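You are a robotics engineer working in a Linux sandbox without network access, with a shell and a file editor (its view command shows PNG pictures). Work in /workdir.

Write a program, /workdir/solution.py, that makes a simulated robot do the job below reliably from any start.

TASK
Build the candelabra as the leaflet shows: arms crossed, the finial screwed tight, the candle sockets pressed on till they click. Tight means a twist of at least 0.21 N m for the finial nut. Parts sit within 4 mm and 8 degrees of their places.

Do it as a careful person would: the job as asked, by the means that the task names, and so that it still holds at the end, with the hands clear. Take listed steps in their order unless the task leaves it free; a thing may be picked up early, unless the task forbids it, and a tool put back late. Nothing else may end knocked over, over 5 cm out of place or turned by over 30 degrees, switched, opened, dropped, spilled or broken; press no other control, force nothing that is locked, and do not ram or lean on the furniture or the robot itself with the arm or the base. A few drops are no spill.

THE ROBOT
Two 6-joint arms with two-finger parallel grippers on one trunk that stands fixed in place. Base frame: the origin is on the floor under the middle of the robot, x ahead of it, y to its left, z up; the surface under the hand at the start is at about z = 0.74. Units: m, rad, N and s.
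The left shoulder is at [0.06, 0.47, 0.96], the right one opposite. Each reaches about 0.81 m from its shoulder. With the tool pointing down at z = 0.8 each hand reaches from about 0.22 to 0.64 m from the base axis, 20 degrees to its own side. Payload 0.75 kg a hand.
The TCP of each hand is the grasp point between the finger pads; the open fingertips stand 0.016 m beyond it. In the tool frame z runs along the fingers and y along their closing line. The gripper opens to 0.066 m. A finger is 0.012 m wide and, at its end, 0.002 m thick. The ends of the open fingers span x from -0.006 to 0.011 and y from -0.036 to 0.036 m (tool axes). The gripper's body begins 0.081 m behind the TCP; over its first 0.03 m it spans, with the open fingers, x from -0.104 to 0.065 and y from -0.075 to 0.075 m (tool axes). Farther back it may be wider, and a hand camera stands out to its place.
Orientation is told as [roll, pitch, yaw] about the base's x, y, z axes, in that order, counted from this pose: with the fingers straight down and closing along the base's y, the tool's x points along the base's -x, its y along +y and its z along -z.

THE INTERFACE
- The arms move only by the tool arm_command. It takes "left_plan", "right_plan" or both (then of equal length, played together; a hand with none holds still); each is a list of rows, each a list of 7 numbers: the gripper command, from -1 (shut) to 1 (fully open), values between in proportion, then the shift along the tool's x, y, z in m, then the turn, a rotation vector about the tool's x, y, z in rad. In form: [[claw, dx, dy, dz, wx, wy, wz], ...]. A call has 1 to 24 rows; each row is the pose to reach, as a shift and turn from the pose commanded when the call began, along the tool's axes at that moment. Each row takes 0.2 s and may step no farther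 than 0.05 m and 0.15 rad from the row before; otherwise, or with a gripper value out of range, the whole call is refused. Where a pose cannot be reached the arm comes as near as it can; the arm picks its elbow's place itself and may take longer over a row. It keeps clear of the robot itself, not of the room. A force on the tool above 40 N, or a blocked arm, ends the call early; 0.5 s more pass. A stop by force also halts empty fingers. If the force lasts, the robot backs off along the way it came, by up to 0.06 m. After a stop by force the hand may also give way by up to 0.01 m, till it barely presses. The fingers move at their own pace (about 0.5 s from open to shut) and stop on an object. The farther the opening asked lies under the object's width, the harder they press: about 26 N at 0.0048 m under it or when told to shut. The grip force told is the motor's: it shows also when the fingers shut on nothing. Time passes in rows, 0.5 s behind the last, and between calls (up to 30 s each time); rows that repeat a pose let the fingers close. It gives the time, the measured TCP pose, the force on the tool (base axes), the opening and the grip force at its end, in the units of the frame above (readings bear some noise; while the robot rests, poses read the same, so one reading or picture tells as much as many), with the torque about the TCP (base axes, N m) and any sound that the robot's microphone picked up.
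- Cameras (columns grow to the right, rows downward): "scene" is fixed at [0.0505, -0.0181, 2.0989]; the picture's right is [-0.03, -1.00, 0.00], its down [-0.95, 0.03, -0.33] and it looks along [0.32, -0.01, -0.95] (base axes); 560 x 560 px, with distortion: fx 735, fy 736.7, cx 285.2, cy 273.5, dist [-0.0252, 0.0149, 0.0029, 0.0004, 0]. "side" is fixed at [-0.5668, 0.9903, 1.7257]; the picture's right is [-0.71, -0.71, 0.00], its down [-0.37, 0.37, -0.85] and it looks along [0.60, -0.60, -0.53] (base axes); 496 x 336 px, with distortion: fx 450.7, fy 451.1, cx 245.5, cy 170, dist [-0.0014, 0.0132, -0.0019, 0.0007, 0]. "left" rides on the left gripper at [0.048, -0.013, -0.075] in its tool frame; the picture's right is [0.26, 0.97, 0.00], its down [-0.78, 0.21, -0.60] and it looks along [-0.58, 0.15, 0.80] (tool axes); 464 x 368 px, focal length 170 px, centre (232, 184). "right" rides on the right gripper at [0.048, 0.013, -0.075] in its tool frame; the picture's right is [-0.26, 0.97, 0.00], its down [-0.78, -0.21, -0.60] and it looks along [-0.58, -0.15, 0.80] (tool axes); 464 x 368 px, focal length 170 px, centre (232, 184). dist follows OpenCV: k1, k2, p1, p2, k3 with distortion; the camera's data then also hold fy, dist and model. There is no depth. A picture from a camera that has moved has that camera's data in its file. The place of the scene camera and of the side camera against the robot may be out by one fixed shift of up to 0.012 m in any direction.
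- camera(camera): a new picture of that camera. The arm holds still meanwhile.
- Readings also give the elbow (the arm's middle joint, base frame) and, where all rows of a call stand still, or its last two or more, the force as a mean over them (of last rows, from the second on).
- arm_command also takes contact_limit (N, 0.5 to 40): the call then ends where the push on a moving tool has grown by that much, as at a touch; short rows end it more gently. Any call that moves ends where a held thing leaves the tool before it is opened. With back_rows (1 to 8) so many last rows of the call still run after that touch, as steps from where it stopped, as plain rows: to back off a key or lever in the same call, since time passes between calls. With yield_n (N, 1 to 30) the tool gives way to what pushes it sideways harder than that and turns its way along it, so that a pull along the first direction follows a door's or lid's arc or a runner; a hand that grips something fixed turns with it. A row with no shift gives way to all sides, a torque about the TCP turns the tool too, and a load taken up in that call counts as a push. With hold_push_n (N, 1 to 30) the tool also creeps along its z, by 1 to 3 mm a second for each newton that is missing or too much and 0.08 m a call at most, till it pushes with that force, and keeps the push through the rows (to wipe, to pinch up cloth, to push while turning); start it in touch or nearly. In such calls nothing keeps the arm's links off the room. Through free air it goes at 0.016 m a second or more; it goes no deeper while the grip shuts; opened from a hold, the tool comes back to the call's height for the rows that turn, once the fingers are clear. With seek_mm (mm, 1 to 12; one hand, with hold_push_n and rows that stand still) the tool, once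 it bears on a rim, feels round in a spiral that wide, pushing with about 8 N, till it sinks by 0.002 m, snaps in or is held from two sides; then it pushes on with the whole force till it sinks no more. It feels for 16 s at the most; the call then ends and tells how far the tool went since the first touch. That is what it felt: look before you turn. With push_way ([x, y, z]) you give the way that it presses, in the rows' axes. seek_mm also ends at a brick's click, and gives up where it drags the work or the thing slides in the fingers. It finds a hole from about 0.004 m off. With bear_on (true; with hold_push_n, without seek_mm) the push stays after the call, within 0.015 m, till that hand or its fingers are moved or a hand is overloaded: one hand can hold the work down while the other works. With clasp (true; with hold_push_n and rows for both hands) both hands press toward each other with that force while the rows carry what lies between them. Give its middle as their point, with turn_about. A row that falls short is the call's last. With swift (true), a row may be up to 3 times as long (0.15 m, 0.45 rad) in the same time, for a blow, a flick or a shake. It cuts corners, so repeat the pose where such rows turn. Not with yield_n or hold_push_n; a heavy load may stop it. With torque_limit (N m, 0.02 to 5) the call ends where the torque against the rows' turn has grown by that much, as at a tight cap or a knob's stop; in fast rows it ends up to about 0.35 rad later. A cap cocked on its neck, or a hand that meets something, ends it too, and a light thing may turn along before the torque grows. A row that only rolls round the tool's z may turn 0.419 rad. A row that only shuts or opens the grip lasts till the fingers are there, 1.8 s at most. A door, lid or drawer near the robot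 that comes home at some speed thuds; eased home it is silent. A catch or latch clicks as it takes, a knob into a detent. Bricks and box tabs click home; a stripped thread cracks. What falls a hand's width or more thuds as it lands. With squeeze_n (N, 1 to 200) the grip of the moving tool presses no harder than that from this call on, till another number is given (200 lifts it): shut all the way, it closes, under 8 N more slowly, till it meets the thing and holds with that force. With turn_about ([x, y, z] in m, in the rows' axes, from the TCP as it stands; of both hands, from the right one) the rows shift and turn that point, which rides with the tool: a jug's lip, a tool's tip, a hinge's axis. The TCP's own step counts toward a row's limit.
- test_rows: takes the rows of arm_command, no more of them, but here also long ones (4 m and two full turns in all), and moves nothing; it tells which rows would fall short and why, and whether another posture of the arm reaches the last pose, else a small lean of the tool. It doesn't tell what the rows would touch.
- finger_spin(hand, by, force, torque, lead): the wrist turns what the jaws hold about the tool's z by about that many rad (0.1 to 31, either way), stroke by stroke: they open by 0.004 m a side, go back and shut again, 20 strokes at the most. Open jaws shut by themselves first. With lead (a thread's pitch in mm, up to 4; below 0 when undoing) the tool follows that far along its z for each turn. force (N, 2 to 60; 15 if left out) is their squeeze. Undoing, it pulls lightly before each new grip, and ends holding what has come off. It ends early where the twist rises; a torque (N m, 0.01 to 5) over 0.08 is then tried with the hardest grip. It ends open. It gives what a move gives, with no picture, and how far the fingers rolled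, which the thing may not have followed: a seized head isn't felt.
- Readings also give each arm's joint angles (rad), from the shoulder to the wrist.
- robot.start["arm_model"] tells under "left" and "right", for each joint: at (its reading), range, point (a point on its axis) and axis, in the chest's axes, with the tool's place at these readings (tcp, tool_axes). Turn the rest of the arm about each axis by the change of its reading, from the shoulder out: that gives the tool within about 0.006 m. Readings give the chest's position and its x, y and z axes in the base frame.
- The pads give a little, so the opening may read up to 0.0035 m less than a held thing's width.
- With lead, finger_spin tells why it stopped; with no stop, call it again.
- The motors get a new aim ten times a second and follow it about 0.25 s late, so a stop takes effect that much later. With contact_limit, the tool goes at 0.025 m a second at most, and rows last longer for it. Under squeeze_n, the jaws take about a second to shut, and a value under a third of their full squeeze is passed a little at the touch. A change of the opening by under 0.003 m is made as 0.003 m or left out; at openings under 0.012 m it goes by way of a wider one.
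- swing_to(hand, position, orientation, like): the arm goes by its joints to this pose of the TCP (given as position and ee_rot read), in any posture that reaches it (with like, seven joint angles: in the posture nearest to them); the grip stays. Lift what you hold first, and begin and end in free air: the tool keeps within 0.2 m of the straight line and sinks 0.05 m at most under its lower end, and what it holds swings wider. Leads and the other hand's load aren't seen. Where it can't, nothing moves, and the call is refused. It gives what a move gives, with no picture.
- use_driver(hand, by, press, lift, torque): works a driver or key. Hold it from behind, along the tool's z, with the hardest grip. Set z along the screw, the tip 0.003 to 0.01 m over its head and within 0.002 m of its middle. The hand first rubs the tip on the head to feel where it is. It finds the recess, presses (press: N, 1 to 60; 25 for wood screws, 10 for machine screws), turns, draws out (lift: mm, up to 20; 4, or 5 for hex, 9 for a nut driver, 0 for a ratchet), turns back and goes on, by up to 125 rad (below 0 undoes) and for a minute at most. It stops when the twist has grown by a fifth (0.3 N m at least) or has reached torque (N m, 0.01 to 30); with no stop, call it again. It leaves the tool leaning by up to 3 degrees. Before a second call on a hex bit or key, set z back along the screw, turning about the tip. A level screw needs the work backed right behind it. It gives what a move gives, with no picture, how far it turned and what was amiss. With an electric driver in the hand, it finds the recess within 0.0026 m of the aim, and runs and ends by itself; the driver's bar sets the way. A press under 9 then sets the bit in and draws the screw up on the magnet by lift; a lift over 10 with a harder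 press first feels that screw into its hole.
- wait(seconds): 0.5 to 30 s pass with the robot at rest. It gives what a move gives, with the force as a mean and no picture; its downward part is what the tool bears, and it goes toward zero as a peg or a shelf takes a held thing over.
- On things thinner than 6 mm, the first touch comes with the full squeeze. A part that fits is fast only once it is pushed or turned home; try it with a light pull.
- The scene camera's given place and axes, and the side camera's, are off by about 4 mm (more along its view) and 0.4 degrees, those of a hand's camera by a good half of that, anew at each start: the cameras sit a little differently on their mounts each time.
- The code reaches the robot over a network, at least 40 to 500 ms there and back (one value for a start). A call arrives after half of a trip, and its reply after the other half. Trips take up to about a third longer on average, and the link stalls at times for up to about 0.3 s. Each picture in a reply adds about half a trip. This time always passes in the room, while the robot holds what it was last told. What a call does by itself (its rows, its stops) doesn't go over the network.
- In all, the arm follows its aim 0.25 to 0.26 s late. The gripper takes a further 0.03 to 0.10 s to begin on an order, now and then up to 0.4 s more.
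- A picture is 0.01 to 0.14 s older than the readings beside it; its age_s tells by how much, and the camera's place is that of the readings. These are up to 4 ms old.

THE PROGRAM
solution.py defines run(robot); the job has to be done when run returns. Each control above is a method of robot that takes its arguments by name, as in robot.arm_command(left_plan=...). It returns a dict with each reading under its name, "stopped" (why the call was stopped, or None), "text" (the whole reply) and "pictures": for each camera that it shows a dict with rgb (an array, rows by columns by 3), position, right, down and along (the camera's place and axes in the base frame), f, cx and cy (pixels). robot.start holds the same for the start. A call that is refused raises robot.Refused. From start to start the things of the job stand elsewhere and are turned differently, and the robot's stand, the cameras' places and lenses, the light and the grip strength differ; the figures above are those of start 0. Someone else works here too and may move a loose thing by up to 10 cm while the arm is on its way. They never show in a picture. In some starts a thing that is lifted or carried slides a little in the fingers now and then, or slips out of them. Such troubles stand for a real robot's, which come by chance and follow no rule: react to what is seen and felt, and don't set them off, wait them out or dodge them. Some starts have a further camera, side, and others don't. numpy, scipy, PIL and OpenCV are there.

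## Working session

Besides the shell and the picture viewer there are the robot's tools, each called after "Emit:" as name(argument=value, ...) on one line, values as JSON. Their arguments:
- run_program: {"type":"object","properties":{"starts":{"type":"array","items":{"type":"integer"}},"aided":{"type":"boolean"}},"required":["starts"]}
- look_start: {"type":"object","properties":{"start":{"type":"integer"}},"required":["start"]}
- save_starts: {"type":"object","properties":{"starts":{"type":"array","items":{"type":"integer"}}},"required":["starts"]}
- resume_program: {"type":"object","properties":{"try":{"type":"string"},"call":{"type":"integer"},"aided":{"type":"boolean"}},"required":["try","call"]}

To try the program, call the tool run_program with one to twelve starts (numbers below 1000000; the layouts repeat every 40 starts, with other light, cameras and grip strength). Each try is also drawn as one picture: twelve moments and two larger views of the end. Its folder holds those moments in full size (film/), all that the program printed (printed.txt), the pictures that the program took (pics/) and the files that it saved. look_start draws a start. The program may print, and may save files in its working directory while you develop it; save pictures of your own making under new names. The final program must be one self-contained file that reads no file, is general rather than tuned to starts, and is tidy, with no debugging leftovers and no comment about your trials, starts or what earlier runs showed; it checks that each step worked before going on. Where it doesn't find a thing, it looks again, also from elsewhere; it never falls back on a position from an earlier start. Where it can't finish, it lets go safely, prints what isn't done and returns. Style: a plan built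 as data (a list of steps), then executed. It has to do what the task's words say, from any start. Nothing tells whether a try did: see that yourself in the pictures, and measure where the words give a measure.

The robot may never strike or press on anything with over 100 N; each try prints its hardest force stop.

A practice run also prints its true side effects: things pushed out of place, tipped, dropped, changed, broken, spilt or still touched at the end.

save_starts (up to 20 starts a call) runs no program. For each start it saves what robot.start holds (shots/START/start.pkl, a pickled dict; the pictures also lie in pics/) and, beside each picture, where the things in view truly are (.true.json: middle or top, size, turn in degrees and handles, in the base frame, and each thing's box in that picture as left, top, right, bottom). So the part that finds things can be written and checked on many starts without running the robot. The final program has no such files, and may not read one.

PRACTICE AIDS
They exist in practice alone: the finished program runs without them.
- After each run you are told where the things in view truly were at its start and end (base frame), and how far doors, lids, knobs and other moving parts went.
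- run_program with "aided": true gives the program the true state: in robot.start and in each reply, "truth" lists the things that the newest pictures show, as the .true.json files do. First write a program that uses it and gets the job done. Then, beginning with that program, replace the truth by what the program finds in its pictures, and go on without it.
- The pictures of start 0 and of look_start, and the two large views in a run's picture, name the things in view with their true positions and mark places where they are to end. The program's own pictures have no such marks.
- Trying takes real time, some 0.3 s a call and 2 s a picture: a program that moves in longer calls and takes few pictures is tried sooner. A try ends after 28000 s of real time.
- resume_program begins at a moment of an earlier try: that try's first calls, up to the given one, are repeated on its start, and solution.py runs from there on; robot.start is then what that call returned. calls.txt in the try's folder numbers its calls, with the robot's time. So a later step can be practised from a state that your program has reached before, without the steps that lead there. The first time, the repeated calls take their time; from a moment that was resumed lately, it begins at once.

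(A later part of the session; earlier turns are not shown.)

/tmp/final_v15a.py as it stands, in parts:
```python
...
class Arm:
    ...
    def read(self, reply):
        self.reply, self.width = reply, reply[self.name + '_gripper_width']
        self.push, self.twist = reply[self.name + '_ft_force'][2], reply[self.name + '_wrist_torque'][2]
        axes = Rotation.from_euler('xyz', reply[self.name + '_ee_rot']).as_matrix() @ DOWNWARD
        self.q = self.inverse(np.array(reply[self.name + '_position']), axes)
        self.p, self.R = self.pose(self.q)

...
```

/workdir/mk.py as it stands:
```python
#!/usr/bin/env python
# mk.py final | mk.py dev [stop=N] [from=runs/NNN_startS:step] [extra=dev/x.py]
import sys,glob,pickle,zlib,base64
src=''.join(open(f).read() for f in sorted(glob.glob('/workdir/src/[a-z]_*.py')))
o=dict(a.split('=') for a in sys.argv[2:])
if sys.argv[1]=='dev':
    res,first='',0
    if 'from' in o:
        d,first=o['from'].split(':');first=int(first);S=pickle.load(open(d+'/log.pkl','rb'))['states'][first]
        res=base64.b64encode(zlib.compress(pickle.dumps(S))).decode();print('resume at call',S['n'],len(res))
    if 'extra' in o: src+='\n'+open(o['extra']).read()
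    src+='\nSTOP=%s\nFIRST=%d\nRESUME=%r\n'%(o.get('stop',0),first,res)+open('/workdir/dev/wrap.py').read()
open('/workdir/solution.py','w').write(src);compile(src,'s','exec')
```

Emit:
run_program(starts=[192,193,194,195], aided=true)

```text
start 192: the program ran to its end; ended at 1018 s after 690 calls; force stops 0; side effects: none; picture: runs/076_start192/film.png
truly, at the start (base frame, m): candelabra foot middle [0.333, 0.051, 0.824], turned -55.0 degrees; faceted bead middle [0.543, 0.341, 0.754], turned -34.0 degrees; gem spacer middle [0.477, 0.348, 0.746], turned -13.0 degrees; faceted bead middle [0.567, 0.22, 0.754], turned 2.0 degrees; candelabra arm middle [0.42, 0.191, 0.763], turned 6.0 degrees; faceted bead middle [0.364, 0.426, 0.754], turned -64.0 degrees; candelabra arm middle [0.423, 0.278, 0.763], turned 2.0 degrees; drip ring middle [0.322, -0.311, 0.747], turned 96.0 degrees; taper candle middle [0.519, -0.125, 0.8], turned -84.0 degrees; drip ring middle [0.378, -0.089, 0.747], turned -92.0 degrees; taper candle middle [0.524, -0.177, 0.8], turned -84.0 degrees; drip ring middle [0.564, -0.04, 0.747], turned 168.0 degrees; taper candle middle [0.529, -0.229, 0.8], turned -84.0 degrees; drip ring middle [0.524, 0.106, 0.747], turned -26.0 degrees; taper candle middle [0.535, -0.28, 0.8], turned -84.0 degrees; finial nut middle [0.252, 0.33, 0.755], turned -162.0 degrees
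truly, at the end (base frame, m): candelabra foot middle [0.333, 0.051, 0.824], turned -55.0 degrees; faceted bead middle [0.333, 0.052, 0.788], turned -94.0 degrees; gem spacer middle [0.333, 0.051, 0.808], turned 17.0 degrees; faceted bead middle [0.333, 0.051, 0.829], turned -49.0 degrees; candelabra arm middle [0.333, 0.051, 0.908], turned 122.0 degrees; faceted bead middle [0.333, 0.052, 0.871], turned 85.0 degrees; candelabra arm middle [0.333, 0.051, 0.866], turned 33.0 degrees; drip ring middle [0.382, -0.03, 0.924], turned -74.0 degrees; taper candle middle [0.519, -0.125, 0.8], turned -84.0 degrees; drip ring middle [0.254, -0.002, 0.882], turned 140.0 degrees; taper candle middle [0.524, -0.177, 0.8], turned -84.0 degrees; drip ring middle [0.412, 0.103, 0.882], turned -152.0 degrees; taper candle middle [0.529, -0.229, 0.8], turned -84.0 degrees; drip ring middle [0.283, 0.131, 0.924], turned -36.0 degrees; taper candle middle [0.535, -0.28, 0.8], turned -84.0 degrees; finial nut middle [0.333, 0.051, 0.921], turned -144.0 degrees
[110 168s] Could not thread the first purple bead: the candelabra is not where it was.
[314 445s] Could not start the finial on its thread: the candelabra is not where it was.
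[485 690s] The finial is tightened to 0.42 N m.
[600 859s] Could not put on socket 1: the socket is not where it was.
[629 921s] Could not put on socket 1: the candelabra is not where it was.
[690 1018s] The candelabra is built.
[673 985s] == step 16 press socket 1 until it clicks real 517
end real 531

start 193: the program ran to its end; ended at 1259 s after 805 calls; force stops 0; side effects: none; picture: runs/076_start193/film.png
truly, at the start (base frame, m): candelabra foot middle [0.432, 0.083, 0.824], turned 44.0 degrees; faceted bead middle [0.568, 0.15, 0.754], turned -173.0 degrees; gem spacer middle [0.277, 0.402, 0.746], turned -98.0 degrees; faceted bead middle [0.332, 0.424, 0.754], turned -80.0 degrees; candelabra arm middle [0.471, 0.255, 0.763], turned -15.0 degrees; faceted bead middle [0.252, 0.495, 0.754], turned -48.0 degrees; candelabra arm middle [0.408, 0.336, 0.763], turned 2.0 degrees; drip ring middle [0.249, -0.032, 0.747], turned 2.0 degrees; taper candle middle [0.473, -0.062, 0.8], turned -100.0 degrees; drip ring middle [0.28, -0.111, 0.747], turned -69.0 degrees; taper candle middle [0.465, -0.114, 0.8], turned -100.0 degrees; drip ring middle [0.59, -0.305, 0.747], turned 73.0 degrees; taper candle middle [0.456, -0.165, 0.8], turned -100.0 degrees; drip ring middle [0.565, -0.186, 0.747], turned 69.0 degrees; taper candle middle [0.447, -0.216, 0.8], turned -100.0 degrees; finial nut middle [0.287, 0.199, 0.755], turned 104.0 degrees
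truly, at the end (base frame, m): candelabra foot middle [0.321, 0.02, 0.824], turned 30.0 degrees; faceted bead middle [0.32, 0.02, 0.788], turned -22.0 degrees; gem spacer middle [0.32, 0.021, 0.808], turned -9.0 degrees; faceted bead middle [0.32, 0.02, 0.829], turned 88.0 degrees; candelabra arm middle [0.321, 0.02, 0.866], turned 31.0 degrees; faceted bead middle [0.32, 0.021, 0.871], turned -139.0 degrees; candelabra arm middle [0.321, 0.02, 0.908], turned -60.0 degrees; drip ring middle [0.402, 0.069, 0.882], turned -59.0 degrees; taper candle middle [0.473, -0.062, 0.8], turned -100.0 degrees; drip ring middle [0.239, -0.029, 0.882], turned 101.0 degrees; taper candle middle [0.465, -0.114, 0.8], turned -100.0 degrees; drip ring middle [0.274, 0.102, 0.924], turned 73.0 degrees; taper candle middle [0.456, -0.165, 0.8], turned -100.0 degrees; drip ring middle [0.368, -0.062, 0.924], turned 119.0 degrees; taper candle middle [0.447, -0.216, 0.8], turned -100.0 degrees; finial nut middle [0.321, 0.02, 0.921], turned 8.0 degrees
[54 100s] Could not bring the foot within reach of both hands: the socket is not where it was.
[219 382s] Could not thread the first purple bead: the candelabra is not where it was.
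[450 729s] Could not start the finial on its thread: the candelabra is not where it was.
[619 991s] The finial is tightened to 0.42 N m.
[748 1178s] Could not put on socket 1: the candelabra is not where it was.
[805 1259s] The candelabra is built.
[792 1241s] == step 16 press socket 1 until it clicks real 601
end real 615

start 194: the program ran to its end; ended at 1258 s after 724 calls; force stops 0; side effects: none; picture: runs/076_start194/film.png
truly, at the start (base frame, m): candelabra foot middle [0.409, -0.005, 0.824], turned -102.0 degrees; faceted bead middle [0.465, 0.326, 0.754], turned -60.0 degrees; gem spacer middle [0.243, 0.187, 0.746], turned 27.0 degrees; faceted bead middle [0.413, 0.137, 0.754], turned 143.0 degrees; candelabra arm middle [0.593, 0.112, 0.763], turned -100.0 degrees; faceted bead middle [0.567, 0.341, 0.754], turned -130.0 degrees; candelabra arm middle [0.413, 0.221, 0.763], turned -1.0 degrees; drip ring middle [0.329, 0.141, 0.747], turned -78.0 degrees; taper candle middle [0.488, -0.135, 0.8], turned -83.0 degrees; drip ring middle [0.324, -0.409, 0.747], turned -60.0 degrees; taper candle middle [0.494, -0.187, 0.8], turned -83.0 degrees; drip ring middle [0.489, 0.14, 0.747], turned -22.0 degrees; taper candle middle [0.501, -0.238, 0.8], turned -83.0 degrees; drip ring middle [0.62, -0.125, 0.747], turned -121.0 degrees; taper candle middle [0.507, -0.29, 0.8], turned -83.0 degrees; finial nut middle [0.387, 0.393, 0.755], turned -3.0 degrees
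truly, at the end (base frame, m): candelabra foot middle [0.33, 0.027, 0.824], turned -125.0 degrees; faceted bead middle [0.33, 0.027, 0.788], turned 11.0 degrees; gem spacer middle [0.33, 0.028, 0.808], turned 166.0 degrees; faceted bead middle [0.329, 0.027, 0.829], turned -168.0 degrees; candelabra arm middle [0.33, 0.027, 0.908], turned -124.0 degrees; faceted bead middle [0.329, 0.028, 0.871], turned -45.0 degrees; candelabra arm middle [0.33, 0.027, 0.866], turned -34.0 degrees; drip ring middle [0.384, 0.106, 0.924], turned 2.0 degrees; taper candle middle [0.488, -0.135, 0.8], turned -83.0 degrees; drip ring middle [0.409, -0.025, 0.882], turned -110.0 degrees; taper candle middle [0.494, -0.187, 0.8], turned -83.0 degrees; drip ring middle [0.251, 0.081, 0.882], turned -82.0 degrees; taper candle middle [0.501, -0.238, 0.8], turned -83.0 degrees; drip ring middle [0.277, -0.051, 0.924], turned -90.0 degrees; taper candle middle [0.507, -0.29, 0.8], turned -83.0 degrees; finial nut middle [0.33, 0.027, 0.921], turned 79.0 degrees
[108 196s] Could not thread the first purple bead: the candelabra is not where it was.
[128 230s] Could not thread the first purple bead: the purple bead is not where it was.
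[332 568s] Could not start the finial on its thread: the candelabra is not where it was.
[361 616s] Could not start the finial on its thread: the finial does not lie in the fingers as it should.
[363 619s]   ! arm_command ['stopped in row 1 (left hand): the held thing left the tool; the commanded pose is now the measured one']
[363 619s] Could not start the finial on its thread: stopped in row 1 (left hand): the held thing left the tool; the commanded pose is now the measure
[540 944s] The finial is tightened to 0.40 N m.
[658 1136s] Could not put on socket 1: the candelabra is not where it was.
[724 1258s] The candelabra is built.
[708 1222s] == step 16 press socket 1 until it clicks real 592
end real 608

start 195: the program ran to its end; ended at 1147 s after 720 calls; force stops 0; side effects: none; picture: runs/076_start195/film.png
truly, at the start (base frame, m): candelabra foot middle [0.305, 0.044, 0.824], turned 89.0 degrees; faceted bead middle [0.215, 0.407, 0.754], turned -176.0 degrees; gem spacer middle [0.258, 0.171, 0.746], turned -135.0 degrees; faceted bead middle [0.385, 0.156, 0.754], turned 172.0 degrees; candelabra arm middle [0.35, 0.265, 0.763], turned 8.0 degrees; faceted bead middle [0.39, 0.433, 0.754], turned 89.0 degrees; candelabra arm middle [0.3, 0.338, 0.763], turned 173.0 degrees; drip ring middle [0.462, 0.135, 0.747], turned -26.0 degrees; taper candle middle [0.462, -0.098, 0.8], turned -93.0 degrees; drip ring middle [0.213, -0.157, 0.747], turned -68.0 degrees; taper candle middle [0.459, -0.149, 0.8], turned -93.0 degrees; drip ring middle [0.306, -0.193, 0.747], turned -106.0 degrees; taper candle middle [0.457, -0.201, 0.8], turned -93.0 degrees; drip ring middle [0.305, -0.302, 0.747], turned 81.0 degrees; taper candle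 middle [0.454, -0.253, 0.8], turned -93.0 degrees; finial nut middle [0.327, 0.439, 0.755], turned 17.0 degrees
truly, at the end (base frame, m): candelabra foot middle [0.31, 0.032, 0.824], turned 90.0 degrees; faceted bead middle [0.31, 0.033, 0.871], turned 23.0 degrees; gem spacer middle [0.31, 0.032, 0.808], turned 20.0 degrees; faceted bead middle [0.311, 0.033, 0.829], turned 151.0 degrees; candelabra arm middle [0.31, 0.032, 0.866], turned 91.0 degrees; faceted bead middle [0.31, 0.032, 0.788], turned 8.0 degrees; candelabra arm middle [0.31, 0.032, 0.908], turned 1.0 degrees; drip ring middle [0.308, 0.127, 0.882], turned 34.0 degrees; taper candle middle [0.462, -0.098, 0.8], turned -93.0 degrees; drip ring middle [0.312, -0.063, 0.882], turned 172.0 degrees; taper candle middle [0.459, -0.149, 0.8], turned -93.0 degrees; drip ring middle [0.405, 0.033, 0.924], turned 114.0 degrees; taper candle middle [0.457, -0.201, 0.8], turned -93.0 degrees; drip ring middle [0.216, 0.031, 0.924], turned 61.0 degrees; taper candle middle [0.454, -0.253, 0.8], turned -93.0 degrees; finial nut middle [0.31, 0.032, 0.921], turned 0.0 degrees
[112 184s] Could not thread the first purple bead: the candelabra is not where it was.
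[365 587s] Could not start the finial on its thread: the candelabra is not where it was.
[535 860s] The finial is tightened to 0.38 N m.
[661 1061s] Could not put on socket 1: the candelabra is not where it was.
[720 1147s] The candelabra is built.
[707 1130s] == step 16 press socket 1 until it clicks real 560
end real 575
```

```bash
cd /workdir && awk -F'[][ ]' '($2>=108 && $2<=140) || ($2>=332 && $2<=380)' runs/076_start194/printed_full.txt | grep -v candles_in | cut -c1-330 | head -50
```

```text
[108 196s]    fit 104 gauge purple bead sup 0.98 d [ 0.1 -0.3 -0.4] [-0.4  0.  -0. ]
[108 196s]    fit 105 locate foot sup 0.19 d [11.3  1.6  0. ] [0. 0. 0.]
[108 196s]    fit 106 locate foot sup 0.18 d [ 0.3 -0.1  0. ] [0. 0. 0.]
[108 196s]    fit 107 locate foot sup 0.18 d [0.1 0.  0. ] [0. 0. 0.]
[108 196s] Could not thread the first purple bead: the candelabra is not where it was.
[114 204s]    fit 108 gauge purple bead sup 0.98 d [-0.1 -0.1  0.1] [-0.3 -0.2  0. ]
[122 214s]    fit 109 confirm purple bead sup 0.87 d [-1.1  1.5  0. ] [0. 0. 0.]
[125 220s]    fit 110 find_foot foot sup 0.25 d [8.8 3.5 0. ] [0. 0. 0.]
[125 220s]    fit 111 find_foot foot sup 0.76 d [ 0. -0.  0.] [0. 0. 0.]
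[125 220s]    fit 124 gone ring sup 0.61 d [-0.1  0.1  0. ] [0. 0. 0.]
[125 220s]   scan [('foot', 329, 27, 0.75), ('rack', 495, -215, 0.68), ('arm', 414, 219, 0.9), ('arm', 591, 109, 0.87), ('purp', 568, 337, 0.92), ('pink', 413, 136, 0.95), ('fini', 411, 389, 0.81, 'lying'), ('spac', 244, 187, 0.93), ('sock', 570, -268, 0.83), ('ring', 488, 138, 0.74), ('sock', 341, -197, 0.82), ('ring', 617, -12
[125 220s] == step 3 thread the first purple bead real 107
[125 220s]   pick purple bead [0.5679 0.3371] left cost 0.02 lean 0.00 -> [0.3292 0.0268 0.839 ]
[128 230s]    fit 136 confirm purple bead sup 0.10 d [-0.6 -0.   0. ] [0. 0. 0.]
[128 230s]    fit 137 identify purple bead 1 views sup 0.00 [0.5673 0.3369 0.754 ] tilt 0 yaw 0
[128 230s] Could not thread the first purple bead: the purple bead is not where it was.
[136 245s]    fit 138 find_foot foot sup 0.77 d [-0. -0.  0.] [0. 0. 0.]
[136 245s]    fit 150 gone ring sup 0.61 d [-0.   0.1  0. ] [0. 0. 0.]
[332 568s]    fit 234 gauge finial sup 1.00 d [-0.   0.1 -0.2] [ 0.2 -0.1  0. ]
[332 568s]    fit 235 locate foot sup 0.22 d [ -2.1 -10.2   0. ] [ 0.   0.  -0.8]
[332 568s]    fit 236 locate foot sup 0.26 d [-1.8 -0.9  0. ] [0.  0.  1.3]
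[332 568s]    fit 237 locate foot sup 0.25 d [-0.1 -0.1  0.4] [0. 0. 0.]
[332 568s] Could not start the finial on its thread: the candelabra is not where it was.
[339 582s]    fit 238 gauge finial sup 1.00 d [ 0.4  0.  -0.6] [ 0.3 -0.4 -0. ]
[347 591s]    fit 239 confirm finial sup 0.94 d [-0.6  0.1  0. ] [0. 0. 0.]
[351 600s]    fit 240 find_foot foot sup 0.34 d [-3.5 -7.8  0. ] [ 0.   0.  -0.2]
[351 600s]    fit 241 find_foot foot sup 0.35 d [-2.4 -7.4  0. ] [ 0.   0.  -3.2]
[351 600s]    fit 242 find_foot foot sup 0.37 d [-1.6 -9.   0. ] [0.  0.  2.4]
[351 600s]    fit 243 find_foot foot sup 0.25 d [-2.7 -2.4  0. ] [0.  0.  0.5]
[351 600s]    fit 244 find_foot foot sup 0.28 d [-2.4 -2.5  0. ] [0.  0.  4.2]
[351 600s]    fit 245 find_foot foot sup 0.79 d [-1.   1.5  0. ] [ 0.   0.  -0.6]
[351 600s]    fit 252 gone ring sup 0.61 d [-0.1  0.1  0. ] [0. 0. 0.]
[351 600s]   scan [('foot', 329, 28, 0.75), ('rack', 495, -215, 0.68), ('sock', 570, -268, 0.83), ('ring', 488, 138, 0.74), ('sock', 341, -197, 0.82), ('ring', 617, -127, 0.66), ('sock', 288, -241, 0.8), ('ring', 319, -407, 0.6), ('sock', 259, -133, 0.8), ('cand', 503, -290, 0.0), ('cand', 498, -239, 0.0), ('cand', 491, -187, 0.
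[351 600s] == step 9 start the finial on its thread real 264
[351 600s]   pick finial [0.3891 0.3698] left cost 0.00 lean 0.00 -> [0.3285 0.0281 0.909 ]
[353 606s]    fit 264 confirm finial sup 0.85 d [-0.1  0.8  0. ] [0. 0. 0.]
[361 616s]    fit 265 gauge finial sup 0.00 d [3.  3.5 0.6] [0. 0. 0.]
[361 616s]    fit 266 gauge finial sup 0.00 d [2.1 2.8 3.4] [0. 0. 0.]
[361 616s] Could not start the finial on its thread: the finial does not lie in the fingers as it should.
[363 619s]   ! arm_command ['stopped in row 1 (left hand): the held thing left the tool; the commanded pose is now the measured one']
[363 619s] Could not start the finial on its thread: stopped in row 1 (left hand): the held thing left the tool; the commanded pose is now the measured one.
[371 630s]    fit 267 find_foot foot sup 0.79 d [0. 0. 0.] [ 0.  0. -0.]
[371 630s]    fit 274 gone ring sup 0.61 d [-0.1  0.   0. ] [0. 0. 0.]
[378 652s]    fit 285 identify finial 3 views sup 0.84 [0.3905 0.3714 0.762 ] tilt 0 yaw 0
[378 652s]   scan [('foot', 329, 28, 0.75), ('rack', 495, -215, 0.68), ('sock', 570, -268, 0.83), ('ring', 488, 138, 0.74), ('sock', 341, -197, 0.82), ('ring', 617, -127, 0.66), ('sock', 288, -241, 0.8), ('ring', 319, -407, 0.6), ('sock', 259, -133, 0.8), ('cand', 503, -290, 0.0), ('cand', 498, -239, 0.0), ('cand', 491, -187, 0.
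[378 652s] == step 9 start the finial on its thread real 290
[378 652s]   pick finial [0.3905 0.3714] left cost 0.00 lean 0.00 -> [0.3285 0.0281 0.909 ]
```

```bash
cd /workdir && ./mk.py final && wc -l solution.py && awk 'length>120' solution.py | wc -l && diff /tmp/final_v15a.py solution.py; python3 -c "import ast;ast.parse(open('solution.py').read())"; grep -n -i -E "truth|debug|open\(|pickle|start [0-9]|trial" solution.py | head
```

```text
2270 solution.py
0
1131a1132
>         self.doubt = np.zeros((0, 5))  # cylinders in which the candelabra may be while it is lost from sight
1148c1149
<         return grounded(cylinders(*self.others(*parts)))
---
>         return grounded(np.vstack([cylinders(*self.others(*parts)), self.doubt]))
1218a1220
>         self.doubt = self.doubt[:0]
1944a1947
>         bench.doubt = cylinders(*bench.built) + [0, 0, 0.1, 0, 0]
```

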